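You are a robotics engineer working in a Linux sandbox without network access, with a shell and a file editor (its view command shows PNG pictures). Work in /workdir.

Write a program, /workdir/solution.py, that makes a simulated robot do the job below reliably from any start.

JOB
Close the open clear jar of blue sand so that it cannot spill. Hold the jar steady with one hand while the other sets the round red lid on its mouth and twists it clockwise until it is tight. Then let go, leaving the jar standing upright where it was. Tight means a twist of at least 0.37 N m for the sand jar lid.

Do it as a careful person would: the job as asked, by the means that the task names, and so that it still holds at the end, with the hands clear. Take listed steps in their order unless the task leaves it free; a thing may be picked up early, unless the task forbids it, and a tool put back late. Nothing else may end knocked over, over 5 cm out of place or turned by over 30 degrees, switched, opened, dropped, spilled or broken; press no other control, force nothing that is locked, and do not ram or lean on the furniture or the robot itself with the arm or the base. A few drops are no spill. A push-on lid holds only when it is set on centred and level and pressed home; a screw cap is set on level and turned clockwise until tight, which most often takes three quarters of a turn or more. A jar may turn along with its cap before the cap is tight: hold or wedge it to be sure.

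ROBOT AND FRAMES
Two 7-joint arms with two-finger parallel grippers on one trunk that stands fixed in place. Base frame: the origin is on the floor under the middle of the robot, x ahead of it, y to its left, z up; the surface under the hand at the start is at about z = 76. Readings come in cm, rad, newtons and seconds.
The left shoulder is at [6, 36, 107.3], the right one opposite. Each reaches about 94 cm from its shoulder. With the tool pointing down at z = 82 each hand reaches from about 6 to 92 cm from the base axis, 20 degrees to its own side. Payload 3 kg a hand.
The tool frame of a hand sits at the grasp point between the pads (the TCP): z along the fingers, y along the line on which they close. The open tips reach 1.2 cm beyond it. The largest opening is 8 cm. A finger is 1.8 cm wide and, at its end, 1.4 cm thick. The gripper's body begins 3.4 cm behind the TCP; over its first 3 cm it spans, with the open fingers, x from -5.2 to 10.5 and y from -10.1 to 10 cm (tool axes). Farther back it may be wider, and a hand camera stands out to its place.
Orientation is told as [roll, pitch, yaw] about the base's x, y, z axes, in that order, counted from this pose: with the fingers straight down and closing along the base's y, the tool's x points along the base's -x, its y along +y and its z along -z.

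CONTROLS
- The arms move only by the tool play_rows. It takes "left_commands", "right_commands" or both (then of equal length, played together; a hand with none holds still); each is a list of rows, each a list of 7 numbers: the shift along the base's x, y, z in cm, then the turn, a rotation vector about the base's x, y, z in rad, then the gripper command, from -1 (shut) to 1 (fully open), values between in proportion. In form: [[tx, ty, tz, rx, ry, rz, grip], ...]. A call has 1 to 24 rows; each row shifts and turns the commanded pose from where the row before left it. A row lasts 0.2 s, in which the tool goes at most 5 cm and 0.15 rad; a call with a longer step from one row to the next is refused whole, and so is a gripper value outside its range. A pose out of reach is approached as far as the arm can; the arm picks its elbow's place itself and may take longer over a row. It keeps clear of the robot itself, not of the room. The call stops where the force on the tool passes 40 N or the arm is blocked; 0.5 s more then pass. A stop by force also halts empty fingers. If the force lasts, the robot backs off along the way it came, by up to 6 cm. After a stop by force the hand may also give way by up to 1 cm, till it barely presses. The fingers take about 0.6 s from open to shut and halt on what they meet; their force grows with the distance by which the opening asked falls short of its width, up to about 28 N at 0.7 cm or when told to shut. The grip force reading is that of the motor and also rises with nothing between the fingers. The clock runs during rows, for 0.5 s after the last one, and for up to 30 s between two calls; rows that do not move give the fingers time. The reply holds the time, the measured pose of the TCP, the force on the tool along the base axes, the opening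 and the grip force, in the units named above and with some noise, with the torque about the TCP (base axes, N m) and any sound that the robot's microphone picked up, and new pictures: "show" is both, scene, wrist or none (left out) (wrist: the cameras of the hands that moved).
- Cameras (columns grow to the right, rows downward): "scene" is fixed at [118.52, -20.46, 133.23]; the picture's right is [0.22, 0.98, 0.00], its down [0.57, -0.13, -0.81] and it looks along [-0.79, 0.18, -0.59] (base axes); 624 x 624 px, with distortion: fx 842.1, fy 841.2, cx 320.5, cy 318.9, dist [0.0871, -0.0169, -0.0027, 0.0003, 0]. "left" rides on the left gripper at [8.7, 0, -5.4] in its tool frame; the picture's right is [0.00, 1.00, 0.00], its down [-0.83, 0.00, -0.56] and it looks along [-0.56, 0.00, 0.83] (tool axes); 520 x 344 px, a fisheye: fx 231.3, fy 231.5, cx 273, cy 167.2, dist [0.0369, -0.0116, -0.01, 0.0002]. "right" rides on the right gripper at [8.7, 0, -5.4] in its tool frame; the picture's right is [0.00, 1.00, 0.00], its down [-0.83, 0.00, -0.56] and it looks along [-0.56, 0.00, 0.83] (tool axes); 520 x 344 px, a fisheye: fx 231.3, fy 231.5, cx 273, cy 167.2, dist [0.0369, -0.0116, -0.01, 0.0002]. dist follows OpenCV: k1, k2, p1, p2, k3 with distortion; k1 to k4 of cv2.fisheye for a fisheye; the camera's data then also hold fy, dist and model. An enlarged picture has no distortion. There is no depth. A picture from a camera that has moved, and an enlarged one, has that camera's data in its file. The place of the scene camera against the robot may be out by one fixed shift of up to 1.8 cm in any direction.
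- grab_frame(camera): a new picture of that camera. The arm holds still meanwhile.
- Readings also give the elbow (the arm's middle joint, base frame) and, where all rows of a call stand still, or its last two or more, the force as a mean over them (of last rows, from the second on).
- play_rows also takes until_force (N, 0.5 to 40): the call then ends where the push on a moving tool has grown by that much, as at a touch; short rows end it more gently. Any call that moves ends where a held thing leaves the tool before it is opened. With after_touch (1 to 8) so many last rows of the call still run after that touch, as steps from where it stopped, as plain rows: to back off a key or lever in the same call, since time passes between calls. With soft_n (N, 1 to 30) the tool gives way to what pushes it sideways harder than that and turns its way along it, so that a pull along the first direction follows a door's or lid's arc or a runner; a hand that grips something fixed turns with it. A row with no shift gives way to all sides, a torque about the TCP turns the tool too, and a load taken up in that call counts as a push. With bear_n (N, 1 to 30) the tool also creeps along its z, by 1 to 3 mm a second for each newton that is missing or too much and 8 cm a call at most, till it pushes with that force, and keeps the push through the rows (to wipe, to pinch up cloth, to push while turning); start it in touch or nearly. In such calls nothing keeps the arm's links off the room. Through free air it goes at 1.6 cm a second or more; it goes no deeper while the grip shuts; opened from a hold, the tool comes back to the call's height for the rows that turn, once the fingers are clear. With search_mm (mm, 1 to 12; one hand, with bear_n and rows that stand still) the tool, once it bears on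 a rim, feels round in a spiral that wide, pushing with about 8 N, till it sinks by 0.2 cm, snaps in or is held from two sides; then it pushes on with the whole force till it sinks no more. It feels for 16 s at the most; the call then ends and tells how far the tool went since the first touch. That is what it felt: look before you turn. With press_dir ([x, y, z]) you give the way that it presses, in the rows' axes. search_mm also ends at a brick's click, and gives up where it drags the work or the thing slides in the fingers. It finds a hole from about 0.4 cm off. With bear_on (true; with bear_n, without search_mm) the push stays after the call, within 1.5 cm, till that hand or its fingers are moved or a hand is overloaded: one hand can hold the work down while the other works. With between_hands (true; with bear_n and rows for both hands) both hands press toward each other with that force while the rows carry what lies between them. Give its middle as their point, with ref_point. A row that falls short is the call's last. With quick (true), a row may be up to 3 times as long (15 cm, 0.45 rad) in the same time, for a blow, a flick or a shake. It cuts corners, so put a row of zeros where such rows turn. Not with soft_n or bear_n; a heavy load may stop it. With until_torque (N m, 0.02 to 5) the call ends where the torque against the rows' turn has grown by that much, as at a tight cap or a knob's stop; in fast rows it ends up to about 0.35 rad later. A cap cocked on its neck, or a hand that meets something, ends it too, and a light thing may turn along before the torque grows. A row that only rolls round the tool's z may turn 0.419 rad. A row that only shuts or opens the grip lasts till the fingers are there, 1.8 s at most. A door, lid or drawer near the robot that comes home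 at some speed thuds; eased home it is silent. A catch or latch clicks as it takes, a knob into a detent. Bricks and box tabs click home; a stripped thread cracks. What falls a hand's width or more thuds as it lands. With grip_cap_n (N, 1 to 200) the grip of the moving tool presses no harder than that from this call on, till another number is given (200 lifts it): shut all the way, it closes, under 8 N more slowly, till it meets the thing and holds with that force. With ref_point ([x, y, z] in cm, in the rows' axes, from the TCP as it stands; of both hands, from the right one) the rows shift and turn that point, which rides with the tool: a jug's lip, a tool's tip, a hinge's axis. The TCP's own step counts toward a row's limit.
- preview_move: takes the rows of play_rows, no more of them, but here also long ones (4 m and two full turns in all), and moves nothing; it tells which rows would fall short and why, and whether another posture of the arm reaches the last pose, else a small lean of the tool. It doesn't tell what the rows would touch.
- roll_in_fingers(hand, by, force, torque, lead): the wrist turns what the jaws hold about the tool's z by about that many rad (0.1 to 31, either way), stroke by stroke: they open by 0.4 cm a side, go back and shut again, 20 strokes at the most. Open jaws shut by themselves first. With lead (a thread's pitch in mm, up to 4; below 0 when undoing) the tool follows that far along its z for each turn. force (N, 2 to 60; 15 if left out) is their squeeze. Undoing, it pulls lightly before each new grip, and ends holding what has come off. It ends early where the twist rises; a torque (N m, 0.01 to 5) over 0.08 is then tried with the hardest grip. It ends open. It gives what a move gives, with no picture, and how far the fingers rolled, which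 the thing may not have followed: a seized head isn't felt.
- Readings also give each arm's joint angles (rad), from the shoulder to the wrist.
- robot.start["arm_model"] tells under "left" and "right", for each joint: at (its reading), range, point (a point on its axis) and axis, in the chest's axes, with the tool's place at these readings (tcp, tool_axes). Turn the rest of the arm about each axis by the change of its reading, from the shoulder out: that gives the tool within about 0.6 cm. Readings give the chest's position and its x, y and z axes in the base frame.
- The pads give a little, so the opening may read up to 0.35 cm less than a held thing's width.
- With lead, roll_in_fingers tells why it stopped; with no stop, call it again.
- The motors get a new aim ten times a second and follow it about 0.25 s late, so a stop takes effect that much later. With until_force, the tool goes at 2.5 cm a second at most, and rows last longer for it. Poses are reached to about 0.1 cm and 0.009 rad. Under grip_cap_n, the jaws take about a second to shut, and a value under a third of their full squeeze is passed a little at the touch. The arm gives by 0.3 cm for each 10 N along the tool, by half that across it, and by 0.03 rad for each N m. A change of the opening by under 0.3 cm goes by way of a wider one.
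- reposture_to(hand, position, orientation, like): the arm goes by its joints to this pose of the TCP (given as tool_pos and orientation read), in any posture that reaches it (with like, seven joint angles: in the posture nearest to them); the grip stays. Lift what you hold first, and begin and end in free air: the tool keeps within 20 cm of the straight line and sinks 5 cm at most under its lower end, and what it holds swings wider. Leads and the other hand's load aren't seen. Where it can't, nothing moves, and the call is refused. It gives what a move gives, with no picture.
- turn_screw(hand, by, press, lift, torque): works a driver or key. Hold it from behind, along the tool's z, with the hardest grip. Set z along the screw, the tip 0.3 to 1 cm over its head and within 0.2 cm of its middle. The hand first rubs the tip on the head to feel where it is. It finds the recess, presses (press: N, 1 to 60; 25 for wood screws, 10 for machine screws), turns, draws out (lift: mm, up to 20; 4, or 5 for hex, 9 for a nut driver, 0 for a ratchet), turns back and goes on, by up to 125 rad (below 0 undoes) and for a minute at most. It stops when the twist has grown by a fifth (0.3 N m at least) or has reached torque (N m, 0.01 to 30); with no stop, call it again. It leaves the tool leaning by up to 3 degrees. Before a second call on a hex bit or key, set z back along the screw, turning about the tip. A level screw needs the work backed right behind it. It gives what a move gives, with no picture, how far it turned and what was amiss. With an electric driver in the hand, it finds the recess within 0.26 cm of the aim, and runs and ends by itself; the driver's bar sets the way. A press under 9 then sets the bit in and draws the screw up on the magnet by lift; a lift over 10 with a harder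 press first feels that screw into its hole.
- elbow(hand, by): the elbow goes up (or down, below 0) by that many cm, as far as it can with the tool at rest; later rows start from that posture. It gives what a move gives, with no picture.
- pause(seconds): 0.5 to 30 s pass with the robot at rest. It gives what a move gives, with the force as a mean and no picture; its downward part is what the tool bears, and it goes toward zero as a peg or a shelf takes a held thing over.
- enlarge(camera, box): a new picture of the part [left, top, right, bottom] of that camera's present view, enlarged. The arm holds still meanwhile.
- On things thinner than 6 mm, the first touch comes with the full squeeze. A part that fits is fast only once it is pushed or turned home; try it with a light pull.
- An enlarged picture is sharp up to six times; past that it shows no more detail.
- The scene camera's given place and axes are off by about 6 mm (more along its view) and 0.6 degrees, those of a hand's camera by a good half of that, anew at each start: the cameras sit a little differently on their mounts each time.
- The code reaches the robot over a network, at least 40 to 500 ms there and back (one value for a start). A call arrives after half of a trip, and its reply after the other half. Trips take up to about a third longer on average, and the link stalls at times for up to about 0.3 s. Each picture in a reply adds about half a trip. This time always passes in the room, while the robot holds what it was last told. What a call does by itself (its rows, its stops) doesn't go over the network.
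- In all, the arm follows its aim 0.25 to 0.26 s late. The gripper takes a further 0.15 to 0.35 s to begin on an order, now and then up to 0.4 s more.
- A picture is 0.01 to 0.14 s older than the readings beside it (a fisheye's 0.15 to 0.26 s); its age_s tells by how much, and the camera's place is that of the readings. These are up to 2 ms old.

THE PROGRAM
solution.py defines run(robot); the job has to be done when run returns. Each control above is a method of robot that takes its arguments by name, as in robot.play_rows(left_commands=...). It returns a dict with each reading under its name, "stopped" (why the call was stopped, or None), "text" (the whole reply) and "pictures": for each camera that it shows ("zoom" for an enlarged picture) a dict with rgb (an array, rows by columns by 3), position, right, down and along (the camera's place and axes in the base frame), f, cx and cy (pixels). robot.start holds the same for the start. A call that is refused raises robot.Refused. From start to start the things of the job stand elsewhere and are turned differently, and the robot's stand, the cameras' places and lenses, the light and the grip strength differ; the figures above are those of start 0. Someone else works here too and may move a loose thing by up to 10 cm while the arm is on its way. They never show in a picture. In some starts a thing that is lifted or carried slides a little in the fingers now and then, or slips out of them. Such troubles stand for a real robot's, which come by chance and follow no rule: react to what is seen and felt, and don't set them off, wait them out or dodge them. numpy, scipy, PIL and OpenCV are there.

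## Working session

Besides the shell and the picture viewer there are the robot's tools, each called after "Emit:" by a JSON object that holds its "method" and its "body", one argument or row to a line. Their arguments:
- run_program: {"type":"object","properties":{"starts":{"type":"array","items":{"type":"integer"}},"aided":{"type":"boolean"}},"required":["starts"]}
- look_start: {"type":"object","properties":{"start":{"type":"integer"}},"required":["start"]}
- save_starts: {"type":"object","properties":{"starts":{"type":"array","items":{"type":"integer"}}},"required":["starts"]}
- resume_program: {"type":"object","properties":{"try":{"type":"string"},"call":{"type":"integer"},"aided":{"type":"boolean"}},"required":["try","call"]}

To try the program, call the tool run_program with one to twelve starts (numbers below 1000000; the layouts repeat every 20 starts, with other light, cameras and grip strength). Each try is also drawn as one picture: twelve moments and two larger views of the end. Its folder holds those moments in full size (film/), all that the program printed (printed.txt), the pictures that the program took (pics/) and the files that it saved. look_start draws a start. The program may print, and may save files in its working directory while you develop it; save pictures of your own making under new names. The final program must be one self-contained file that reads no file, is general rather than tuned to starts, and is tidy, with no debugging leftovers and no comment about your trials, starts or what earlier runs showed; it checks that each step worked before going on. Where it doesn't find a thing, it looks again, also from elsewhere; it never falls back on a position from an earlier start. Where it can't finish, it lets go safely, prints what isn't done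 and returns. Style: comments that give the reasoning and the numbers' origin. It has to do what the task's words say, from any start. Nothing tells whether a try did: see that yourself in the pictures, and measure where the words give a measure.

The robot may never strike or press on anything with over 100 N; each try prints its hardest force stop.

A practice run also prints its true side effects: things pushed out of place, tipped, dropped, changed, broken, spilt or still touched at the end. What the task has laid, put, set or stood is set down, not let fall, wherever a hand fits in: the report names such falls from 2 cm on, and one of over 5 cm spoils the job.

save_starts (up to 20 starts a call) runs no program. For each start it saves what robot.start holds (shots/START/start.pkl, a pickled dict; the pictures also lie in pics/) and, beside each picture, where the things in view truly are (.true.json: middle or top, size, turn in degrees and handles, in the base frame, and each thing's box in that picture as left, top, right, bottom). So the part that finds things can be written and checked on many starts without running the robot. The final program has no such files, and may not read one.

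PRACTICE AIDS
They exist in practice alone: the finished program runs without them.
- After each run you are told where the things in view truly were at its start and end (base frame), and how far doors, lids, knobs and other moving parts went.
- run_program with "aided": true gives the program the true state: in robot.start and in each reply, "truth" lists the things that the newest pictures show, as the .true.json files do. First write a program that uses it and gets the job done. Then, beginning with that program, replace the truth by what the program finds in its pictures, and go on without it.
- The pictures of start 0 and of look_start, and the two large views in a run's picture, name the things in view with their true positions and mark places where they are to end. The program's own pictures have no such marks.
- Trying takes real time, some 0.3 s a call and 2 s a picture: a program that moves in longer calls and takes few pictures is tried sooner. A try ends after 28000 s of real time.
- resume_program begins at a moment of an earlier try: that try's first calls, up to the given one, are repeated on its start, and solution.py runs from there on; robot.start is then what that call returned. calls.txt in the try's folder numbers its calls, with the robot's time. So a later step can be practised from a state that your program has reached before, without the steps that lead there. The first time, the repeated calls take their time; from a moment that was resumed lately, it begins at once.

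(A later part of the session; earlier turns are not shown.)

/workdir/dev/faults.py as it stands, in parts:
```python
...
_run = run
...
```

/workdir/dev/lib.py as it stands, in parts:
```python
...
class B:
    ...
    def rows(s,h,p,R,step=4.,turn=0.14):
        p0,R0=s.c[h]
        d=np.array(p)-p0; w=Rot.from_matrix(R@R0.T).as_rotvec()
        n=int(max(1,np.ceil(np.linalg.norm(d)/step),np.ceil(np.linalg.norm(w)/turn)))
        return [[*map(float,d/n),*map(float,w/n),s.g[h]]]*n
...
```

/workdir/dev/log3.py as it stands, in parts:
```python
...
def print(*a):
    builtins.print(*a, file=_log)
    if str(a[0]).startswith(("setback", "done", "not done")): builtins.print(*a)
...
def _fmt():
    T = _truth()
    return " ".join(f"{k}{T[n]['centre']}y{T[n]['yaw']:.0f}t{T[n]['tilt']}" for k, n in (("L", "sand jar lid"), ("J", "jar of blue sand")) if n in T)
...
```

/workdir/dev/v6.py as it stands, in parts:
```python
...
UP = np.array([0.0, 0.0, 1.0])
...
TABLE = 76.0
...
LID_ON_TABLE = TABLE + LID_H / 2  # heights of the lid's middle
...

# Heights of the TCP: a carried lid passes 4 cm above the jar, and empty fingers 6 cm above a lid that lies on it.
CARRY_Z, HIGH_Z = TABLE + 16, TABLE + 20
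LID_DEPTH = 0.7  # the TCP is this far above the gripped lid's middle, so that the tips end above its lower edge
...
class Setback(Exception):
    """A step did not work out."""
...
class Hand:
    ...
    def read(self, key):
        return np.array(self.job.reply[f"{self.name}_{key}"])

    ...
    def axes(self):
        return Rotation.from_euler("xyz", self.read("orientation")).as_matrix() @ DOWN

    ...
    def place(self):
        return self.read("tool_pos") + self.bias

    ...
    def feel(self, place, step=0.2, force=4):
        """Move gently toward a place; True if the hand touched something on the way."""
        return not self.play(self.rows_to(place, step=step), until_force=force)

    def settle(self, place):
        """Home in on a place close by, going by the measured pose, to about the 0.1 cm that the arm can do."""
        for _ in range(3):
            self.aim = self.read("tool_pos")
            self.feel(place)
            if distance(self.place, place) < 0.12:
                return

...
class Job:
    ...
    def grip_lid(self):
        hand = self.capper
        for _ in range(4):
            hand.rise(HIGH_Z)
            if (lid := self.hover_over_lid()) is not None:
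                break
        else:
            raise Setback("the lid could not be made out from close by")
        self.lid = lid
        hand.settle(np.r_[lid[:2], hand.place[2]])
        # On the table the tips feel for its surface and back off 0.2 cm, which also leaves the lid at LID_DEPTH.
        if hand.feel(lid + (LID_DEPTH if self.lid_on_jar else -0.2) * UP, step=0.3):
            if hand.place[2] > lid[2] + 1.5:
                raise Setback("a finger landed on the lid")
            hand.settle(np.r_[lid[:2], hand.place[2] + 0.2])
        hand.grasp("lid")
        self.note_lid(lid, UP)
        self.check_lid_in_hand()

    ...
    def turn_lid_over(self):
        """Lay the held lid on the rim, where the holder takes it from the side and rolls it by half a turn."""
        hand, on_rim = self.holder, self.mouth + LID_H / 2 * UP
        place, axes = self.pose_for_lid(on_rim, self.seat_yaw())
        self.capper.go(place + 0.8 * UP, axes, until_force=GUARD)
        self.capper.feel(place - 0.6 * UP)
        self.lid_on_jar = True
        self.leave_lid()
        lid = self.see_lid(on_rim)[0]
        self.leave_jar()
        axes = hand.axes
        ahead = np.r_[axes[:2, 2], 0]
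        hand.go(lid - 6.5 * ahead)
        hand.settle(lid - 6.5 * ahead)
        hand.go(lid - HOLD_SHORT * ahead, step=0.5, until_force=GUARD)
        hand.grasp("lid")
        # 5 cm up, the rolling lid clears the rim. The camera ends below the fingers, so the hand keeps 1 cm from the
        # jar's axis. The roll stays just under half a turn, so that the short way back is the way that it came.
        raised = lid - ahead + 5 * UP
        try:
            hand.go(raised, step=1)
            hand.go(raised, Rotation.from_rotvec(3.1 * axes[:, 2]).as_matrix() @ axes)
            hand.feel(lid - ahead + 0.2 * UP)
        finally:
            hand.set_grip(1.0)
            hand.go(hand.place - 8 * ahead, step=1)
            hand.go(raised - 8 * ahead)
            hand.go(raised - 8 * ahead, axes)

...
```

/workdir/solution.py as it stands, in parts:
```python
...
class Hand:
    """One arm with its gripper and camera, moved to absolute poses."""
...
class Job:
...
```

```bash
cd /workdir && cp dev/v6.py dev/v7.py && python3 - <<'EOF'
p='dev/v7.py'
s=open(p).read()
def rep(a,b):
    global s
    assert s.count(a)==1,(a,s.count(a))
    s=s.replace(a,b)
rep('''        # On the table the tips feel for its surface and back off 0.2 cm, which also leaves the lid at LID_DEPTH.
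        if hand.feel(lid + (LID_DEPTH if self.lid_on_jar else -0.2) * UP, step=0.3):
            if hand.place[2] > lid[2] + 1.5:
                raise Setback("a finger landed on the lid")
            hand.settle(np.r_[lid[:2], hand.place[2] + 0.2])
''','''        if hand.feel(np.r_[lid[:2], max(lid[2], LID_ON_TABLE) + LID_DEPTH]):
            if hand.place[2] > lid[2] + 1.5:  # the tips, 1.2 cm below the TCP, are still level with its top
                raise Setback("a finger landed on the lid")
            hand.settle(np.r_[lid[:2], hand.place[2] + 0.2])  # off the table, so that the fingers close freely
''')
rep('''        # 5 cm up, the rolling lid clears the rim. The camera ends below the fingers, so the hand keeps 1 cm from the
        # jar's axis. The roll stays just under half a turn, so that the short way back is the way that it came.
''','''        # 5 cm up, the rolling lid clears the rim. The camera ends below the fingers, so the hand keeps 1 cm from the
        # jar's axis. The roll goes the way that the last joint has room for, and stays just under half a turn, so that
        # the short way back is the way that it came.
''')
rep("Rotation.from_rotvec(3.1 * axes[:, 2])","Rotation.from_rotvec(-3.1 * axes[:, 2])")
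rep('''# Heights of the TCP: a carried lid passes 4 cm above the jar, and empty fingers 6 cm above a lid that lies on it.
CARRY_Z, HIGH_Z = TABLE + 16, TABLE + 20''','''# Heights of the TCP: a carried lid passes 2 cm above the jar, and empty fingers 6 cm above a lid that lies on it.
CARRY_Z, HIGH_Z = TABLE + 14.5, TABLE + 20''')
open(p,'w').write(s)
EOF
cat > dev/f1.py <<'EOF'
FAULTS = {3: ("drop", 4.5, 92), 4: ("drop", 4.5, 92), 7: ("drop", 3.7, 92), 5: ("drop", 4.5, 90.5), 6: ("drop", 3.0, 90.5), 9: ("drop", 3.0, 90.5), 15: ("drop", 4.0, 90.5), 17: ("drop", 2.0, 90.5)}
EOF
cat dev/v7.py dev/log3.py dev/f1.py dev/faults.py > solution.py; python3 -c "import ast;ast.parse(open('solution.py').read())"; cat dev/ev.sh; cat dev/log3.py | head -80
```

```text
#!/bin/bash
# usage: ev.sh dir before after  : log lines round each setback
sed -E 's/ q=\[[^]]*\]//; s/ g=[0-9.]+//; s/ oM=[-0-9.]+//; s/array//g; s/ M=\[[^]]*\]//; s/ +/ /g; s/stopped in row [0-9]+ \((left|right) hand\)/STOP/g; s/the force on the tool changed by as much.*/touch/; s/; the commanded.*//' $1/log.txt | grep -v '^SAND' | grep -B$2 -A$3 '^setback' | cut -c1-170


# ======== dev-only logger ========
np.set_printoptions(precision=2, suppress=True, linewidth=220)
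_S = {"job": None, "T": {}}
import builtins
_log = open("log.txt", "w", buffering=1)
def print(*a):
    builtins.print(*a, file=_log)
    if str(a[0]).startswith(("setback", "done", "not done")): builtins.print(*a)
def _truth():
    t = _S["job"].reply.get("truth") if _S["job"] else None
    if t is None: return {}
    t = t["things"] if isinstance(t, dict) else t
    return {x["name"]: x for x in t}
def _LJ():
    T = _truth()
    return [np.array(T[n]["centre"]) if n in T else np.full(3, np.nan) for n in ("sand jar lid", "jar of blue sand")]
def _fmt():
    T = _truth()
    return " ".join(f"{k}{T[n]['centre']}y{T[n]['yaw']:.0f}t{T[n]['tilt']}" for k, n in (("L", "sand jar lid"), ("J", "jar of blue sand")) if n in T)
def _t(): return f"t={_S['job'].reply['clock']:.0f}"
def _wrap(owner, name, after=None, before=None):
    get = (lambda: globals()[name]) if owner is None else (lambda: getattr(owner, name))
    try: f = get()
    except (KeyError, AttributeError): return
    def g(*a, **k):
        if before: before(*a)
        r = f(*a, **k)
        if after: after(r, *a)
        return r
    globals().__setitem__(name, g) if owner is None else setattr(owner, name, g)
def _play(r, h, rows):
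    p = h.job.reply; o = h.job.holder if h is h.job.capper else h.job.capper
    ex = [l[:160] for l in p["text"].split("\n") if not l.startswith(("left", "right", "chest", "clock", "stopped"))]
    mf = p.get(h.name + "_mean force")
    print(f"  . t={p['clock']:.1f} {h.name[0]} p={h.read('tool_pos')} F={h.read('contact_force') if mf is None else np.array(mf)} M={h.read('moment')} oM={o.read('moment')[2]} w={h.read('gripper_width')} g={h.read('grasp_force')} q={h.read('joint angles')}", (p["stopped"] or "")[:140], ex or "")
_wrap(Hand, "play", _play)
_wrap(Job, "__init__", before=lambda j, r: (_S.__setitem__("job", j), setattr(j, "reply", r.start)))
def _lid(r, v, *a):
    print("LID", _t(), None if r is None else (r, r - _LJ()[0]), _fmt())
def _sand(r, v, *a):
    print("SAND", _t(), None if r is None else (r, r - _LJ()[1][:2]))
def _jar(r, v, *a):
    print("JAR", _t(), r, r - _LJ()[1][:2], _fmt())
import pickle
_fits = []
def _fit(r, v, *a):
    _fits.append((v.origin, v.axes, a, _LJ()[0]))
    pickle.dump(_fits, open("fits.pkl", "wb"))
    h = _S["job"].capper
    if r is None: print("FIT", _t(), None, _fmt()); return
    print("FIT", _t(), r[0], "err", r[0] - _LJ()[0], "inhand", h.axes.T @ (r[0] - h.place), "tilt", np.degrees(r[1])[:2], "w", h.read("gripper_width"), _fmt())
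def _mouth(r, v, *a):
    print("MOUTH", _t(), r, r - _LJ()[1] - [0, 0, 5.4], "inhand", _S["job"].keeper.axes.T @ (r - _S["job"].keeper.place), _fmt())
_wrap(None, "fit_mouth", _mouth)
_wrap(None, "find_lid", _lid); _wrap(None, "find_sand", _sand); _wrap(None, "fit_jar", _jar); _wrap(None, "fit_lid", _fit)
for _n in [n for n in vars(Job) if not n.startswith("_") and n not in ("scene", "views", "heading", "stroke", "held_lid", "yaw_for_lid", "see_lid", "seat_yaw", "note_lid", "pose_for_lid", "attempt", "check_lid_in_hand", "set_jar_down") and callable(getattr(Job, n))]:
    _wrap(Job, _n, before=lambda j, *a, _n=_n: print("==", _n, _t(), *[x for x in a if isinstance(x, np.ndarray)]))
```

Emit:
{"method": "run_program", "body": {
  "starts": [63,64,67,65,66,69,75,77],
  "aided": true
}}

```text
start 63: the program ran to its end; ended at 685 s after 330 calls; force stops 0; side effects: none; picture: runs/020_start63/film.png
truly, at the start (base frame, cm): sand jar lid middle [65.0, 5.0, 76.7], turned -90.0 degrees; jar of blue sand middle [68.5, -13.0, 81.4], turned -180.0 degrees; green mat middle [74.8, 28.6, 76.1], its own corners [[82.3, 13.5, 76.1], [81.4, 43.5, 76.1], [80.8, 43.8, 76.3], [81.8, 13.8, 76.3]], 52% lying open
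truly, at the end (base frame, cm): sand jar lid middle [68.7, -13.0, 86.4], turned -25.0 degrees; jar of blue sand middle [68.7, -13.0, 81.4], turned -145.0 degrees; green mat middle [74.8, 28.6, 76.1], its own corners [[82.3, 13.5, 76.1], [81.4, 43.5, 76.1], [80.8, 43.8, 76.3], [81.8, 13.8, 76.3]], 52% lying open; small usb plug middle [59.6, 57.7, 76.3], turned -30.0 degrees
fault ('drop', 4.5, 92)
setback: the lid has left the fingers
setback: the lid lay upside down and had to be turned over
setback: the lid lay upside down and had to be turned over
setback: the lid lay upside down and had to be turned over
done: the lid is tight at 0.60 N m and the jar stands where it was

start 64: the program ran to its end; ended at 1302 s after 677 calls; force stops 0; side effects: none; picture: runs/020_start64/film.png
truly, at the start (base frame, cm): sand jar lid middle [70.0, 5.0, 76.7], turned -90.0 degrees; jar of blue sand middle [74.1, -23.0, 81.4], turned 10.0 degrees
truly, at the end (base frame, cm): sand jar lid middle [60.5, -3.0, 76.7], turned 105.0 degrees; jar of blue sand middle [73.8, -23.0, 81.4], turned -169.0 degrees; green mat middle [79.8, 28.6, 76.1], its own corners [[87.3, 13.5, 76.1], [86.4, 43.5, 76.1], [85.8, 43.8, 76.3], [86.8, 13.8, 76.3]], 52% lying open; top stock drawer middle [69.0, -32.0, 61.4], slid to 0.0 (shut 0.0, open 47.5); small usb plug middle [64.6, 57.7, 76.3], turned -30.0 degrees
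truly, parts that move: top stock drawer slides from 0 (shut) to 475 (open) mm: 0 at the start, 0 to 0 on the way, 0 at the end
fault ('drop', 4.5, 92)
setback: the lid has left the fingers
setback: the lid lay upside down and had to be turned over
setback: the lid lay upside down and had to be turned over
setback: the lid lay upside down and had to be turned over
setback: the lid lay upside down and had to be turned over
setback: the lid lay upside down and had to be turned over
setback: the lid lay upside down and had to be turned over
setback: the lid lay upside down and had to be turned over
setback: the lid lay upside down and had to be turned over
setback: the left hand was stopped (stopped in row 1 (left hand): the force on the tool changed by as much as was asked (hand on the other arm); the commanded pose now lies on the row's line, as far along as the tool got)
setback: the lid lay upside down and had to be turned over
setback: the lid lay upside down and had to be turned over
not done: the lid lies on the jar but is not known to be tight

start 67: the program ran to its end; ended at 369 s after 207 calls; force stops 0; side effects: none; picture: runs/020_start67/film.png
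truly, at the start (base frame, cm): sand jar lid middle [65.0, 0.0, 76.7], turned -90.0 degrees; jar of blue sand middle [72.8, -22.2, 81.4], turned -42.0 degrees; green mat middle [74.8, 23.6, 76.1], its own corners [[82.3, 8.5, 76.1], [81.4, 38.5, 76.1], [80.8, 38.8, 76.3], [81.8, 8.8, 76.3]], 52% lying open; top clear bag middle [106.1, 5.8, 83.7], its own corners [[100.7, -0.6, 83.0], [110.0, -1.5, 83.1], [111.4, 11.8, 84.2], [102.0, 12.6, 83.8]], 100% lying open
truly, at the end (base frame, cm): sand jar lid middle [73.0, -21.9, 86.5], turned 22.0 degrees; jar of blue sand middle [73.0, -21.9, 81.4], turned -34.0 degrees; green mat middle [74.8, 23.6, 76.1], its own corners [[82.3, 8.5, 76.1], [81.4, 38.5, 76.1], [80.8, 38.8, 76.3], [81.8, 8.8, 76.3]], 52% lying open; small usb plug middle [59.6, 52.7, 76.3], turned -30.0 degrees; usb lead middle [70.3, 58.3, 76.2]
fault ('drop', 3.7, 92)
setback: the left hand was stopped (stopped in row 3 (left hand): the held thing left the tool; the commanded pose is now the measured one)
setback: the lid has left the fingers
setback: the left hand was stopped (stopped in row 8 (left hand): the held thing left the tool; the commanded pose is now the measured one)
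done: the lid is tight at 0.56 N m and the jar stands where it was

start 65: the program ran to its end; ended at 987 s after 521 calls; force stops 0; side effects: none; picture: runs/020_start65/film.png
truly, at the start (base frame, cm): sand jar lid middle [70.0, 5.0, 76.7], turned -90.0 degrees; jar of blue sand middle [61.0, -10.0, 81.4], turned -90.0 degrees; green mat middle [79.8, 28.6, 76.1], its own corners [[87.3, 13.5, 76.1], [86.4, 43.5, 76.1], [85.8, 43.8, 76.3], [86.8, 13.8, 76.3]], 52% lying open
truly, at the end (base frame, cm): sand jar lid middle [51.4, -4.5, 76.7], turned 130.0 degrees; jar of blue sand middle [61.3, -9.8, 81.4], turned 0.0 degrees; green mat middle [79.8, 28.6, 76.1], its own corners [[87.3, 13.5, 76.1], [86.4, 43.5, 76.1], [85.8, 43.8, 76.3], [86.8, 13.8, 76.3]], 52% lying open; top stock drawer middle [69.0, -32.0, 61.4], slid to 0.0 (shut 0.0, open 47.5); small usb plug middle [64.6, 57.7, 76.3], turned -30.0 degrees
truly, parts that move: top stock drawer slides from 0 (shut) to 475 (open) mm: 0 at the start, 0 to 0 on the way, 0 at the end; second stock drawer slides from 0 (shut) to 475 (open) mm: 0 at the start, 0 to 0 on the way, 0 at the end
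fault ('drop', 4.5, 90.5)
setback: the left hand was stopped (stopped in row 6 (left hand): the held thing left the tool; the commanded pose is now the measured one)
setback: the lid has left the fingers
setback: the left hand was stopped (stopped in row 6 (left hand): the held thing left the tool; the commanded pose is now the measured one)
setback: the lid lay upside down and had to be turned over
setback: the lid lay upside down and had to be turned over
setback: the lid is no longer under the hand
setback: the left hand was stopped (stopped in row 6 (left hand): the held thing left the tool; the commanded pose is now the measured one)
setback: the lid lay upside down and had to be turned over
setback: the lid lay upside down and had to be turned over
setback: the lid lay upside down and had to be turned over
setback: the fingers did not close on the lid
setback: the lid lay upside down and had to be turned over
not done: the lid lies on the jar but is not known to be tight

start 66: the program ran to its end; ended at 309 s after 157 calls; force stops 0; side effects: none; picture: runs/020_start66/film.png
truly, at the start (base frame, cm): sand jar lid middle [65.0, 5.0, 76.7], turned -90.0 degrees; jar of blue sand middle [75.7, -7.1, 81.4], turned 33.0 degrees; green mat middle [74.8, 28.6, 76.1], its own corners [[82.3, 13.5, 76.1], [81.4, 43.5, 76.1], [80.8, 43.8, 76.3], [81.8, 13.8, 76.3]], 52% lying open; top stock drawer middle [64.0, -32.0, 61.4], slid to 0.0 (shut 0.0, open 47.5)
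truly, at the end (base frame, cm): sand jar lid middle [75.7, -7.2, 86.4], turned 34.0 degrees; jar of blue sand middle [75.7, -7.2, 81.4], turned 33.0 degrees; green mat middle [74.8, 28.6, 76.1], its own corners [[82.3, 13.5, 76.1], [81.4, 43.5, 76.1], [80.8, 43.8, 76.3], [81.8, 13.8, 76.3]], 52% lying open; small usb plug middle [59.6, 57.7, 76.3], turned -30.0 degrees
truly, parts that move: top stock drawer slides from 0 (shut) to 475 (open) mm: 0 at the start, 0 to 0 on the way, 0 at the end
fault ('drop', 3.0, 90.5)
setback: the lid has left the fingers
done: the lid is tight at 0.56 N m and the jar stands where it was

start 69: the program ran to its end; ended at 580 s after 323 calls; force stops 0; side effects: none; picture: runs/020_start69/film.png
truly, at the start (base frame, cm): sand jar lid middle [65.0, 5.0, 76.7], turned -90.0 degrees; jar of blue sand middle [80.6, -25.9, 81.4], turned 154.0 degrees; green mat middle [74.8, 28.6, 76.1], its own corners [[82.3, 13.5, 76.1], [81.4, 43.5, 76.1], [80.8, 43.8, 76.3], [81.8, 13.8, 76.3]], 52% lying open
truly, at the end (base frame, cm): sand jar lid middle [14.2, 9.8, 8.3], turned -29.0 degrees; jar of blue sand middle [80.7, -25.8, 81.4], turned 158.0 degrees; green mat middle [74.8, 28.6, 76.1], its own corners [[82.3, 13.5, 76.1], [81.4, 43.5, 76.1], [80.8, 43.8, 76.3], [81.8, 13.8, 76.3]], 52% lying open; top stock drawer middle [64.0, -32.0, 61.4], slid to 0.0 (shut 0.0, open 47.5); small usb plug middle [59.6, 57.7, 76.3], turned -30.0 degrees
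truly, parts that move: top stock drawer slides from 0 (shut) to 475 (open) mm: 0 at the start, 0 to 0 on the way, 0 at the end; second stock drawer slides from 0 (shut) to 475 (open) mm: 0 at the start, 0 to 0 on the way, 0 at the end
fault ('drop', 3.0, 90.5)
setback: the lid has left the fingers
setback: the lid is nowhere to be seen
setback: the lid is nowhere to be seen
setback: the lid is nowhere to be seen
setback: the lid is nowhere to be seen
setback: the lid is nowhere to be seen
setback: the lid is nowhere to be seen
setback: the lid is nowhere to be seen
setback: the lid is nowhere to be seen
setback: the lid is nowhere to be seen
setback: the lid is nowhere to be seen
setback: the lid is nowhere to be seen
not done: the lid is not on the jar

start 75: the program ran to its end; ended at 636 s after 366 calls; force stops 0; side effects: sand jar/cap on the floor; picture: runs/020_start75/film.png
truly, at the start (base frame, cm): sand jar lid middle [65.0, 10.0, 76.7], turned -90.0 degrees; jar of blue sand middle [56.7, -5.0, 81.4], turned -90.0 degrees; green mat middle [74.8, 33.6, 76.1], its own corners [[82.3, 18.5, 76.1], [81.4, 48.5, 76.1], [80.8, 48.8, 76.3], [81.8, 18.8, 76.3]], 52% lying open
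truly, at the end (base frame, cm): sand jar lid middle [36.1, -7.7, 0.7], turned -94.0 degrees; jar of blue sand middle [56.7, -5.1, 81.4], turned -79.0 degrees; green mat middle [74.8, 33.6, 76.1], its own corners [[82.3, 18.5, 76.1], [81.4, 48.5, 76.1], [80.8, 48.8, 76.3], [81.8, 18.8, 76.3]], 52% lying open; top stock drawer middle [64.0, -27.0, 61.4], slid to 0.0 (shut 0.0, open 47.5)
truly, parts that move: top stock drawer slides from 0 (shut) to 475 (open) mm: 0 at the start, 0 to 0 on the way, 0 at the end; second stock drawer slides from 0 (shut) to 475 (open) mm: 0 at the start, 0 to 0 on the way, 0 at the end
fault ('drop', 4.0, 90.5)
setback: the lid has left the fingers
setback: the lid lay upside down and had to be turned over
setback: the lid is nowhere to be seen
setback: the lid is nowhere to be seen
setback: the lid is nowhere to be seen
setback: the lid is nowhere to be seen
setback: the lid is nowhere to be seen
setback: the lid is nowhere to be seen
setback: the lid is nowhere to be seen
setback: the lid is nowhere to be seen
setback: the lid is nowhere to be seen
setback: the lid is nowhere to be seen
not done: the lid lies on the jar but is not known to be tight

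start 77: the program ran to its end; ended at 1184 s after 653 calls; force stops 0; side effects: none; picture: runs/020_start77/film.png
truly, at the start (base frame, cm): sand jar lid middle [75.0, 10.0, 76.7], turned -90.0 degrees; jar of blue sand middle [83.6, -2.5, 81.4], turned 120.0 degrees; top stock drawer middle [74.0, -27.0, 61.4], slid to 0.0 (shut 0.0, open 47.5)
truly, at the end (base frame, cm): sand jar lid middle [60.0, -3.0, 76.7], turned -68.0 degrees; jar of blue sand middle [83.6, -2.6, 81.4], turned -73.0 degrees; green mat middle [84.8, 33.6, 76.1], its own corners [[92.3, 18.5, 76.1], [91.4, 48.5, 76.1], [90.8, 48.8, 76.3], [91.8, 18.8, 76.3]], 52% lying open; top stock drawer middle [74.0, -27.0, 61.4], slid to 0.0 (shut 0.0, open 47.5)
truly, parts that move: top stock drawer slides from 0 (shut) to 475 (open) mm: 0 at the start, 0 to 0 on the way, 0 at the end; second stock drawer slides from 0 (shut) to 475 (open) mm: 0 at the start, 0 to 0 on the way, 0 at the end
fault ('drop', 2.0, 90.5)
setback: the lid has left the fingers
setback: the lid lay upside down and had to be turned over
setback: the lid lay upside down and had to be turned over
setback: the lid lay upside down and had to be turned over
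setback: the left hand was stopped (stopped in row 1 (left hand): the force on the tool changed by as much as was asked; the commanded pose now lies on the row's line, as far along as the tool got)
setback: the lid lay upside down and had to be turned over
setback: the lid lay upside down and had to be turned over
setback: the lid lay upside down and had to be turned over
setback: the lid lay upside down and had to be turned over
setback: the left hand was stopped (stopped in row 7 (left hand): the held thing left the tool; the commanded pose is now the measured one)
setback: the lid lay upside down and had to be turned over
setback: the lid lay upside down and had to be turned over
not done: the lid lies on the jar but is not known to be tight
```

```bash
cd /workdir && sed -E 's/ q=\[[^]]*\]//; s/ g=[0-9.]+//; s/ oM=[-0-9.]+//; s/array//g; s/ M=\[[^]]*\]//; s/ +/ /g; s/stopped in row [0-9]+ \((left|right) hand\)/STOP/g; s/the force on the tool changed by as much.*/touch/; s/; the commanded.*//' runs/020_start64/log.txt | grep -v '^SAND' | grep -A38 '== turn_lid_over' | head -85 | cut -c1-190
```

```text
== turn_lid_over t=145
 . t=146.1 l p=[66.35 -8.08 88.85] F=[-0.1 0. -0.1] w=7.32 
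 . t=148.0 l p=[66.36 -8.07 88.14] F=[0. 0. 1.3] w=7.32 STOP: touch
== leave_lid t=148
 . t=149.2 l p=[66.27 -8.07 88.15] F=[ 0.19 -0.25 0.26] w=7.99 
 . t=150.7 l p=[66.29 -8.01 95.85] F=[ 0.9 0.1 -1.1] w=7.99 
 . t=153.3 l p=[64.07 20.05 95.94] F=[-0.2 -0.2 0. ] w=7.99 
 . t=154.2 r p=[65.96 -8.8 81.75] F=[ 0.11 0.67 -0.05] w=7.49 
FIT t=154 [66.16 -8.06 87.58] err [-0.04 0.04 0.08] inhand [ -1.95 -28.14 8.54] tilt [-0.17 -0.95] w 7.99 L[66.2, -8.1, 87.5]y2t180 J[66.3, -8.2, 81.4]y24t0
== leave_jar t=154
 . t=155.3 r p=[65.96 -8.8 81.74] F=[ 0.01 -0.03 -0.33] w=7.99 
 . t=158.3 r p=[ 59.94 -17.99 81.9 ] F=[-0.1 1.3 0.3] w=7.99 
 . t=159.6 r p=[ 62.7 -13.57 87.86] F=[-0.6 -0.4 0.1] w=7.99 
 . t=160.6 r p=[ 62.56 -13.64 87.46] F=[-0.2 -0.7 0.7] w=7.99 
 . t=163.7 r p=[65.86 -8.71 87.33] F=[-0.1 0.1 -0.4] w=7.99 
 . t=165.4 r p=[65.86 -8.72 87.35] F=[-0.07 0.02 -0.06] w=7.28 
 . t=167.3 r p=[65.56 -9.2 92.45] F=[-0.1 -0.3 0.5] w=7.28 
 . t=172.5 r p=[65.62 -9.14 92.5 ] F=[-0.9 -0.2 -0.6] w=7.28 
 . t=178.6 r p=[65.67 -9.15 87.83] F=[ 0.8 -1.3 0.3] w=7.28 STOP: touch
 . t=179.8 r p=[65.56 -9.09 87.87] F=[-0.22 0.09 0.62] w=7.98 
 . t=182.2 r p=[ 61.12 -15.61 87.8 ] F=[0.2 0.1 0. ] w=7.99 
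 . t=183.3 r p=[ 61.17 -15.6 92.61] F=[ 0.3 -0.4 0. ] w=7.99 
 . t=188.5 r p=[ 61.14 -15.53 92.56] F=[ 0.9 -0.1 0.2] w=7.99 
setback: the lid lay upside down and had to be turned over
== clear_hands t=188
== leave_lid t=188
 . t=189.4 l p=[64.12 20.12 95.98] F=[-0.11 0.32 0.11] w=7.99 
== leave_jar t=189
 . t=190.4 r p=[ 61.08 -15.48 95.89] F=[ 0.3 -0.2 -0.6] w=7.99 
 . t=194.7 r p=[ 51.95 -28.07 96. ] F=[0. 0.4 0. ] w=7.99 
== close_jar t=195
== survey t=195
 . t=195.5 l p=[64.12 20.12 95.98] F=[ 0.08 -0.08 -0.03] w=7.99 
LID t=196 (([55.45, -5.92, 76.71]), ([-0.15, -0.42, 0.01])) L[55.6, -5.5, 76.7]y51t180 J[68.5, -9.1, 81.4]y42t0
== make_room t=196
== pick_lid t=196
 . t=196.6 r p=[ 51.95 -28.08 95.98] F=[ 0.11 -0.01 0.05] w=7.99 
== grip_lid t=197
== hover_over_lid t=197
--
== turn_lid_over t=263
 . t=264.1 l p=[67.31 -6.8 89.06] F=[0.9 0.1 0.1] w=7.24 
 . t=266.1 l p=[67.4 -6.76 88.25] F=[ 0. -0.9 0.6] w=7.24 STOP: touch
== leave_lid t=266
 . t=267.4 l p=[67.4 -6.75 88.24] F=[-0.15 0.02 0.13] w=8.01 
 . t=268.8 l p=[67.38 -6.73 95.96] F=[ 0. -0.4 0.1] w=8.01 
 . t=271.2 l p=[63.91 19.99 96.01] F=[ 0. -1.4 0.2] w=8.01 
 . t=272.1 r p=[66.83 -7.59 81.53] F=[0.24 0.18 0.06] w=7.58 
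FIT t=272 [67.26 -6.81 87.59] err [-0.04 -0.01 0.09] inhand [ -3.03 -26.89 8.3 ] tilt [-0.14 -0.97] w 8.01 L[67.3, -6.8, 87.5]y82t180 J[67.2, -7.0, 81.4]y44t0
== leave_jar t=272
 . t=273.4 r p=[66.83 -7.58 81.54] F=[-0.25 -0.05 0.06] w=8.0 
 . t=276.3 r p=[ 60.75 -16.66 81.58] F=[ 0. 0.3 -0.1] w=8.0 
 . t=277.6 r p=[ 63.85 -12.29 87.59] F=[ 0.5 -1.3 0.6] w=8.0 
 . t=278.4 r p=[ 63.69 -12.24 87.59] F=[0.1 0.5 0.1] w=8.0 
 . t=279.2 r p=[ 63.65 -12.46 87.57] F=[ 0. -0.3 0. ] w=8.0 
 . t=280.1 r p=[ 63.73 -12.46 87.55] F=[ 0.4 0.7 -0.4] w=8.0 
 . t=283.3 r p=[66.96 -7.48 87.51] F=[-0.1 0.4 0.6] w=8.0 
 . t=285.0 r p=[66.95 -7.49 87.64] F=[-0.33 -0.26 1.77] w=7.27 
 . t=286.9 r p=[66.74 -7.83 92.51] F=[0.4 1. 1. ] w=7.27 
 . t=292.2 r p=[66.73 -7.9 92.5 ] F=[ 0.1 -0.4 -0.9] w=7.27 
 . t=298.0 r p=[66.74 -7.85 87.95] F=[-0.2 0. 1.4] w=7.27 STOP: touch
 . t=299.2 r p=[66.74 -7.86 87.94] F=[-0.16 -0.03 0.15] w=8.01 
 . t=301.6 r p=[ 62.3 -14.54 87.9 ] F=[-0.5 -0.9 -0.8] w=8.01 
 . t=302.7 r p=[ 62.31 -14.45 92.57] F=[ 0.3 0.1 -0.5] w=8.01 
 . t=307.9 r p=[ 62.38 -14.52 92.56] F=[-0.3 -0.8 -0.2] w=8.01 
setback: the lid lay upside down and had to be turned over
== clear_hands t=308
== leave_lid t=308
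 . t=308.8 l p=[63.94 20.01 96. ] F=[-0.11 0.25 0.16] w=8.01 
== leave_jar t=309
 . t=309.9 r p=[ 62.24 -14.58 95.91] F=[ 0.2 0.2 -0.2] w=8.01 
 . t=314.1 r p=[ 52.06 -28.11 96.01] F=[ 0.8 -0.6 -0.6] w=8.01 
== close_jar t=314
== survey t=314
 . t=314.9 l p=[63.94 20. 96. ] F=[ 0.36 -0.41 0.08] w=8.01 
LID t=315 (([54.64, -4.16, 76.71]), ([-0.16, -0.36, 0.01])) L[54.8, -3.8, 76.7]y114t180 J[69.8, -8.5, 81.4]y66t0
== make_room t=315
== pick_lid t=315
 . t=315.9 r p=[ 52.07 -28.1 96. ] F=[ 0.11 0.1 -0.24] w=8.01 
--
== turn_lid_over t=383
 . t=384.1 l p=[67.99 -6.42 88.98] F=[ 0.6 -0.2 -1.3] w=7.42 
 . t=386.0 l p=[67.94 -6.32 88.35] F=[-0.6 0.2 0.8] w=7.42 STOP: touch
== leave_lid t=386
 . t=387.2 l p=[67.94 -6.31 88.35] F=[ 0.07 -0.17 0.42] w=8.03 
```

View /workdir/runs/020_start64/film.png

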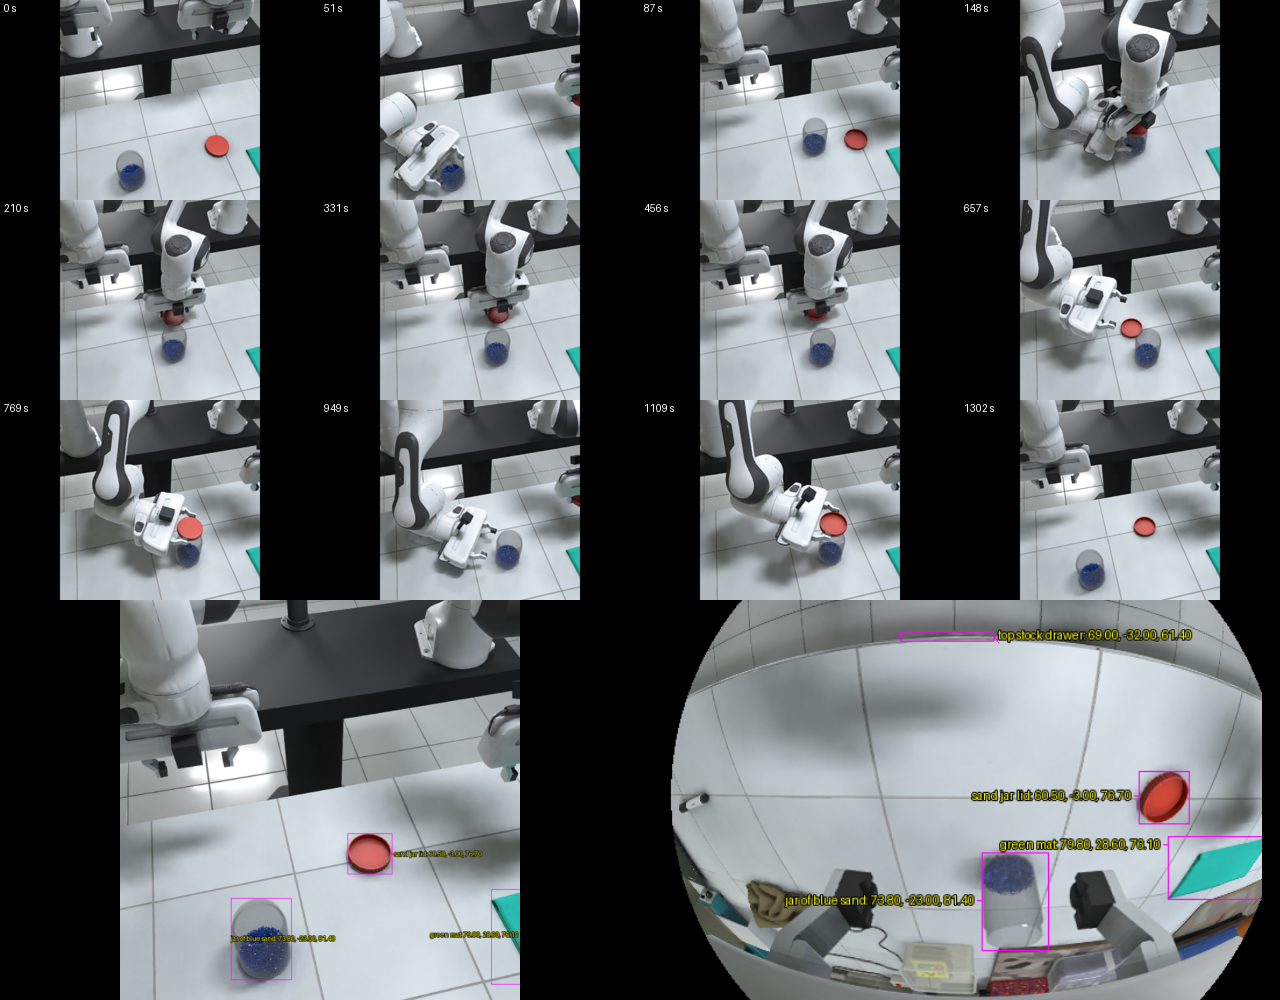

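```bash
cd /workdir && grep -n "" runs/020_start64/calls.txt | sed -n 40,62p | cut -c1-150; cat > dev/f1.py <<'EOF'
FAULTS = {}
EOF
cat > dev/spy.py <<'EOF'

_f = Job.turn_lid_over
def _spy(self):
    go, n = Hand.play, [0]
    def play(h, rows, **k):
        ok = True
        if h is self.holder and len(rows) > 15 and abs(rows[0][3]) + abs(rows[0][4]) > 0.05:
            parts = [rows[i:i + 6] for i in range(0, len(rows), 6)]
        else:
            parts = [rows]
        for part in parts:
            ok = go(h, part, **k)
            if h is self.holder:
                keep = self.reply
                self.reply = self.robot.grab_frame(camera="scene")
                n[0] += 1
                cv2.imwrite(f"spy{n[0]:02d}.png", self.reply["pictures"]["scene"]["rgb"][..., ::-1])
                print("SPY", n[0], _fmt())
                self.reply = keep
            if not ok: break
        return ok
    Hand.play = play
    try: _f(self)
    finally: Hand.play = go
    raise SystemExit
Job.turn_lid_over = _spy
def run(robot):
    try: _run(robot)
    except SystemExit: pass
EOF
cat dev/v7.py dev/log3.py dev/f1.py dev/faults.py dev/spy.py > solution.py; grep -n "survey\|setback" runs/020_start64/log.txt | head -5
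```

```text
40:40 73.3 s play_rows
41:41 75.7 s play_rows
42:42 76.9 s play_rows
43:43 80.0 s play_rows
44:44 82.2 s play_rows
45:45 86.5 s play_rows
46:46 87.3 s play_rows
47:47 90.1 s play_rows
48:48 91.7 s play_rows
49:49 97.2 s play_rows
50:50 98.1 s play_rows
51:51 100.6 s play_rows
52:52 101.5 s play_rows
53:53 102.6 s play_rows
54:54 106.3 s play_rows
55:55 108.0 s play_rows
56:56 108.9 s play_rows
57:57 110.4 s play_rows
58:58 112.3 s play_rows
59:59 114.1 s play_rows
60:60 115.0 s play_rows
61:61 119.3 s play_rows
62:62 120.2 s play_rows
3:== survey t=0
72:setback: the lid has left the fingers
84:== survey t=86
167:setback: the lid lay upside down and had to be turned over
175:== survey t=195
```

Emit:
{"method": "resume_program", "body": {
  "try": "020_start64",
  "call": 45,
  "aided": true
}}

```text
start 64: the program ran to its end; ended at 196 s after 76 calls; force stops 0; side effects: none; picture: runs/021_start64/film.png
truly, at the start (base frame, cm): sand jar lid middle [70.0, 5.0, 76.7], turned -90.0 degrees; jar of blue sand middle [74.1, -23.0, 81.4], turned 10.0 degrees
truly, at the end (base frame, cm): sand jar lid middle [51.2, -3.4, 76.7], turned 40.0 degrees; jar of blue sand middle [68.4, -9.3, 81.4], turned 46.0 degrees; green mat middle [79.8, 28.6, 76.1], its own corners [[87.3, 13.5, 76.1], [86.4, 43.5, 76.1], [85.8, 43.8, 76.3], [86.8, 13.8, 76.3]], 52% lying open; small usb plug middle [64.6, 57.7, 76.3], turned -30.0 degrees
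truly, parts that move: top stock drawer slides from 0 (shut) to 475 (open) mm: 0 at the start, 0 to 0 on the way, 0 at the end; second stock drawer slides from 0 (shut) to 475 (open) mm: 0 at the start, 0 to 0 on the way, 0 at the end; third stock drawer slides from 0 (shut) to 475 (open) mm: 0 at the start, 0 to 0 on the way, 0 at the end
```

```bash
cd /workdir && grep SPY runs/021_start64/log.txt; ls runs/021_start64 | head -40; cat dev/mont.py
```

```text
SPY 1 L[66.3, -8.3, 87.5]y1t180 J[66.3, -8.2, 81.4]y24t0
SPY 2 L[66.3, -8.3, 87.5]y1t180 J[66.3, -8.2, 81.4]y24t0
SPY 3 L[66.3, -8.3, 87.5]y1t180 J[66.3, -8.2, 81.4]y24t0
SPY 4 L[66.3, -8.3, 87.5]y1t180 J[66.3, -8.2, 81.4]y24t0
SPY 5 L[66.3, -8.3, 87.5]y1t180 J[66.3, -8.2, 81.4]y24t0
SPY 6 L[66.3, -8.3, 87.5]y1t180 J[66.3, -8.2, 81.4]y24t0
SPY 7 L[66.4, -8.4, 87.5]y2t180 J[66.3, -8.2, 81.4]y24t0
SPY 8 L[66.2, -8.8, 92.6]y2t180 J[66.3, -8.2, 81.4]y24t0
SPY 9 L[66.1, -8.7, 92.5]y13t134 J[66.3, -8.2, 81.4]y24t0
SPY 10 L[66.1, -8.8, 92.5]y60t88 J[67.9, -8.9, 81.4]y38t0
SPY 11 L[66.1, -8.7, 92.5]y102t41 J[68.4, -9.2, 81.4]y45t0
SPY 12 L[66.2, -8.7, 92.3]y111t3 J[68.4, -9.2, 81.4]y45t0
SPY 13 L[66.3, -8.8, 87.8]y110t3 J[68.4, -9.2, 81.4]y45t0
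SPY 14 L[51.2, -3.3, 76.8]y40t178 J[68.6, -9.3, 81.5]y45t2
SPY 15 L[51.2, -3.4, 76.7]y40t180 J[68.4, -9.3, 81.4]y46t0
SPY 16 L[51.2, -3.4, 76.7]y40t180 J[68.4, -9.3, 81.4]y46t0
SPY 17 L[51.2, -3.4, 76.7]y40t180 J[68.4, -9.3, 81.4]y46t0
SPY 18 L[51.2, -3.4, 76.7]y40t180 J[68.4, -9.3, 81.4]y46t0
SPY 19 L[51.2, -3.4, 76.7]y40t180 J[68.4, -9.3, 81.4]y46t0
SPY 20 L[51.2, -3.4, 76.7]y40t180 J[68.4, -9.3, 81.4]y46t0
calls.txt
film
film.png
fits.pkl
log.txt
pics
printed.txt
solution.py
spy01.png
spy02.png
spy03.png
spy04.png
spy05.png
spy06.png
spy07.png
spy08.png
spy09.png
spy10.png
spy11.png
spy12.png
spy13.png
spy14.png
spy15.png
spy16.png
spy17.png
spy18.png
spy19.png
spy20.png
import sys
from PIL import Image, ImageDraw
# usage: mont.py cols scale files...
cols=int(sys.argv[1]); k=float(sys.argv[2]); ims=[Image.open(f).convert('RGB') for f in sys.argv[3:]]
w=int(max(i.width for i in ims)*k); h=int(max(i.height for i in ims)*k)
M=Image.new('RGB',(w*cols,h*((len(ims)+cols-1)//cols)))
for n,(i,f) in enumerate(zip(ims,sys.argv[3:])):
    i=i.resize((int(i.width*k),int(i.height*k)),Image.LANCZOS); ImageDraw.Draw(i).text((2,2),'/'.join(f.split('/')[-3:]),fill=(255,255,0))
    M.paste(i,((n%cols)*w,(n//cols)*h))
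M.save('/workdir/dev/v.png')
```

```bash
cd /workdir && python3 - <<'EOF'
from PIL import Image
ims=[Image.open(f'runs/021_start64/spy{n:02d}.png').crop((60,130,460,530)) for n in (8,9,10,11,12,13)]
M=Image.new('RGB',(1200,800))
for i,m in enumerate(ims): M.paste(m,((i%3)*400,(i//3)*400))
M.save('dev/v.png')
EOF
```

```text
(no output)
```

View /workdir/dev/v.png

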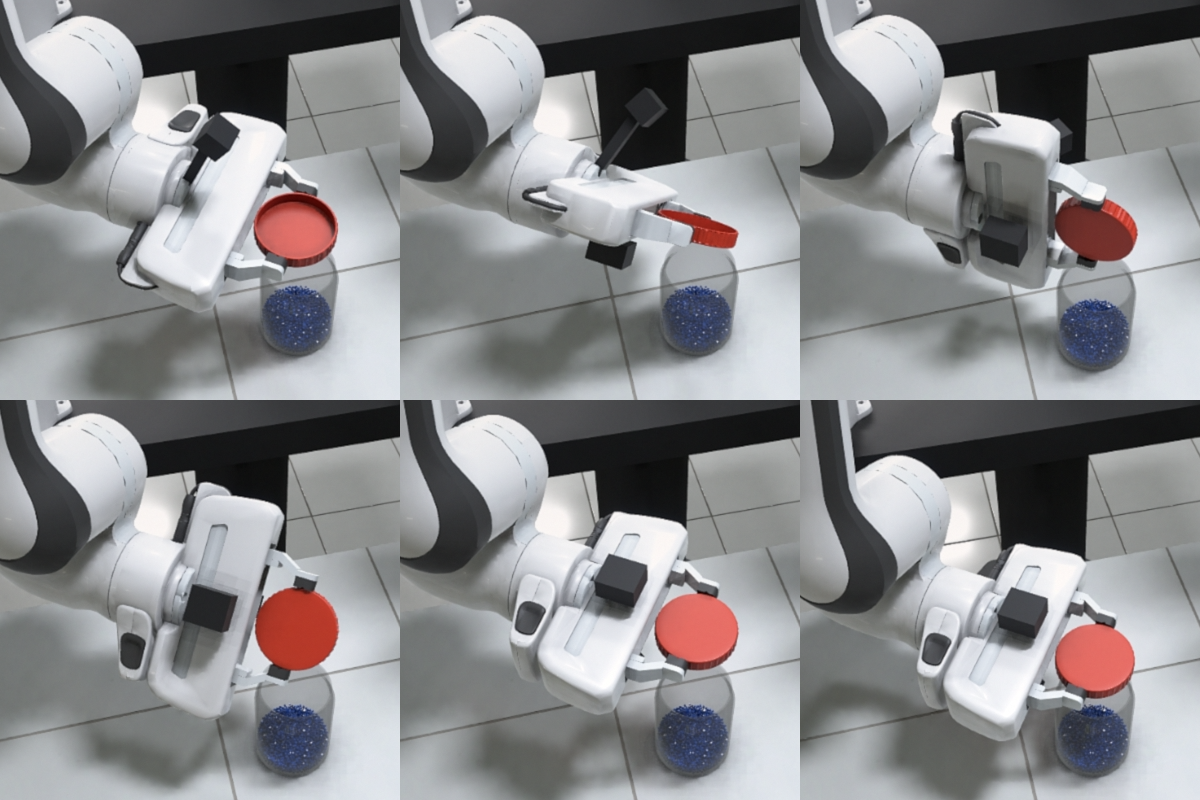

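```bash
cd /workdir && for d in runs/0*; do [ -f $d/log.txt ] && grep -H -B0 "held thing left" $d/log.txt | grep "  \. t=" | sed -E 's/ F=.*//; s/runs\///; s/\/log.txt://' ; done | cut -c1-80 | head -50; bash dev/ev.sh runs/020_start69 8 8 | head -40
```

```text
016_start24  . t=67.9 l p=[59.89  5.54 91.88]
016_start25  . t=55.7 l p=[59.8  -5.92 92.06]
016_start28  . t=31.7 l p=[52.   24.06 91.93]
018_start43  . t=73.8 l p=[64.26 -0.29 92.01]
018_start43  . t=120.6 l p=[59.61 21.61 92.07]
018_start43  . t=180.8 l p=[64.33 -0.26 91.89]
018_start43  . t=264.9 l p=[58.64 28.14 91.99]
018_start47  . t=70.7 l p=[62.38 10.53 91.07]
018_start47  . t=110.7 l p=[60.   22.63 89.59]
018_start53  . t=30.4 l p=[64.08 27.99 92.02]
019_start65  . t=28.3 l p=[64.19 19.99 92.1 ]
019_start65  . t=86.8 l p=[61.34 -4.41 92.03]
019_start65  . t=128.9 l p=[64.02 19.95 91.99]
019_start65  . t=157.9 l p=[63.84 16.05 91.89]
019_start69  . t=30.1 l p=[59.05 19.96 92.1 ]
019_start77  . t=27.8 l p=[69.07 19.98 91.73]
019_start77  . t=94.8 l p=[70.45  3.75 91.98]
020_start65  . t=26.3 l p=[70.2   4.96 90.6 ]
020_start65  . t=128.9 l p=[63.82  6.76 90.75]
020_start65  . t=425.4 l p=[59.08  6.03 90.47]
020_start67  . t=24.5 l p=[64.97  0.24 80.71]
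020_start67  . t=60.0 l p=[58.97 20.13 90.46]
020_start67  . t=177.3 l p=[63.47  2.32 90.39]
020_start77  . t=916.5 l p=[69.23 20.04 90.42]
== grip_jar t=68
 . t=70.0 r p=[66.7 -7.4 81.57] F=[-0.37 0.19 0.34] w=7.55 
 . t=70.9 r p=[66.7 -7.4 81.57] F=[ 0.02 0.11 -0.22] w=7.55 
MOUTH t=71 [67.08 -6.94 86.92] [-0.02 -0.14 0.12] inhand [ 5.34 -0. 0.56] L[59.1, 20.0, 89.7]y-84t0 J[67.1, -6.8, 81.4]y171t0
 . t=73.9 l p=[66.26 -4.1 90.6 ] F=[ 0.4 -0.8 0. ] w=7.31 
 . t=75.2 l p=[66.22 -4.13 90.61] F=[0.11 0.05 0.14] w=7.98 
 . t=77.0 l p=[66.22 -4.13 90.6 ] F=[ 0.34 -0.11 -0.29] w=0.01 ['heard: thud']
== bring_lid_over_mouth t=77
setback: the lid has left the fingers
== clear_hands t=77
== leave_lid t=77
 . t=78.8 l p=[66.21 -4.13 90.6 ] F=[0.12 0.16 0.08] w=7.96 
 . t=80.1 l p=[66.26 -4.2 96.13] F=[ 0.4 -1.2 -0.8] w=7.96 
 . t=82.7 l p=[59.02 19.89 96.07] F=[ 0. -0.9 -0.1] w=7.96 
== leave_jar t=83
 . t=83.8 r p=[66.68 -7.43 81.55] F=[0.02 0.49 2.04] w=7.99 
 . t=87.0 r p=[ 60.71 -16.7 81.54] F=[ 0.4 -0.6 -0.2] w=8.0 
--
LID t=129 None L[13.3, 10.9, 8.4]y-21t93 J[67.2, -7.0, 81.4]y172t0
LID t=129 None L[13.3, 10.9, 8.4]y-21t93 J[67.2, -7.0, 81.4]y172t0
LID t=129 None L[13.3, 10.9, 8.4]y-21t93 J[67.2, -7.0, 81.4]y172t0
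LID t=129 None L[13.3, 10.9, 8.4]y-21t93 J[67.2, -7.0, 81.4]y172t0
LID t=129 None L[13.3, 10.9, 8.4]y-21t93 J[67.2, -7.0, 81.4]y172t0
LID t=129 None L[13.3, 10.9, 8.4]y-21t93 J[67.2, -7.0, 81.4]y172t0
LID t=129 None L[13.3, 10.9, 8.4]y-21t93 J[67.2, -7.0, 81.4]y172t0
LID t=129 None L[13.3, 10.9, 8.4]y-21t93 J[67.2, -7.0, 81.4]y172t0
setback: the lid is nowhere to be seen
== clear_hands t=129
== leave_lid t=129
 . t=130.5 l p=[59.06 19.98 96.05] F=[ 0.08 -0.16 -0.15] w=7.96 
== leave_jar t=130
 . t=131.5 r p=[ 51.98 -27.84 96.01] F=[ 0.04 -0.16 -0.1 ] w=8.0 
== close_jar t=132
== survey t=132
 . t=132.5 l p=[59.06 19.98 96.05] F=[-0.34 0.07 -0.05] w=7.96 
--
LID t=168 None L[13.3, 10.8, 8.4]y-22t93 J[67.2, -7.0, 81.4]y172t0
LID t=168 None L[13.3, 10.8, 8.4]y-22t93 J[67.2, -7.0, 81.4]y172t0
LID t=168 None L[13.3, 10.8, 8.4]y-22t93 J[67.2, -7.0, 81.4]y172t0
LID t=168 None L[13.3, 10.8, 8.4]y-22t93 J[67.2, -7.0, 81.4]y172t0
```

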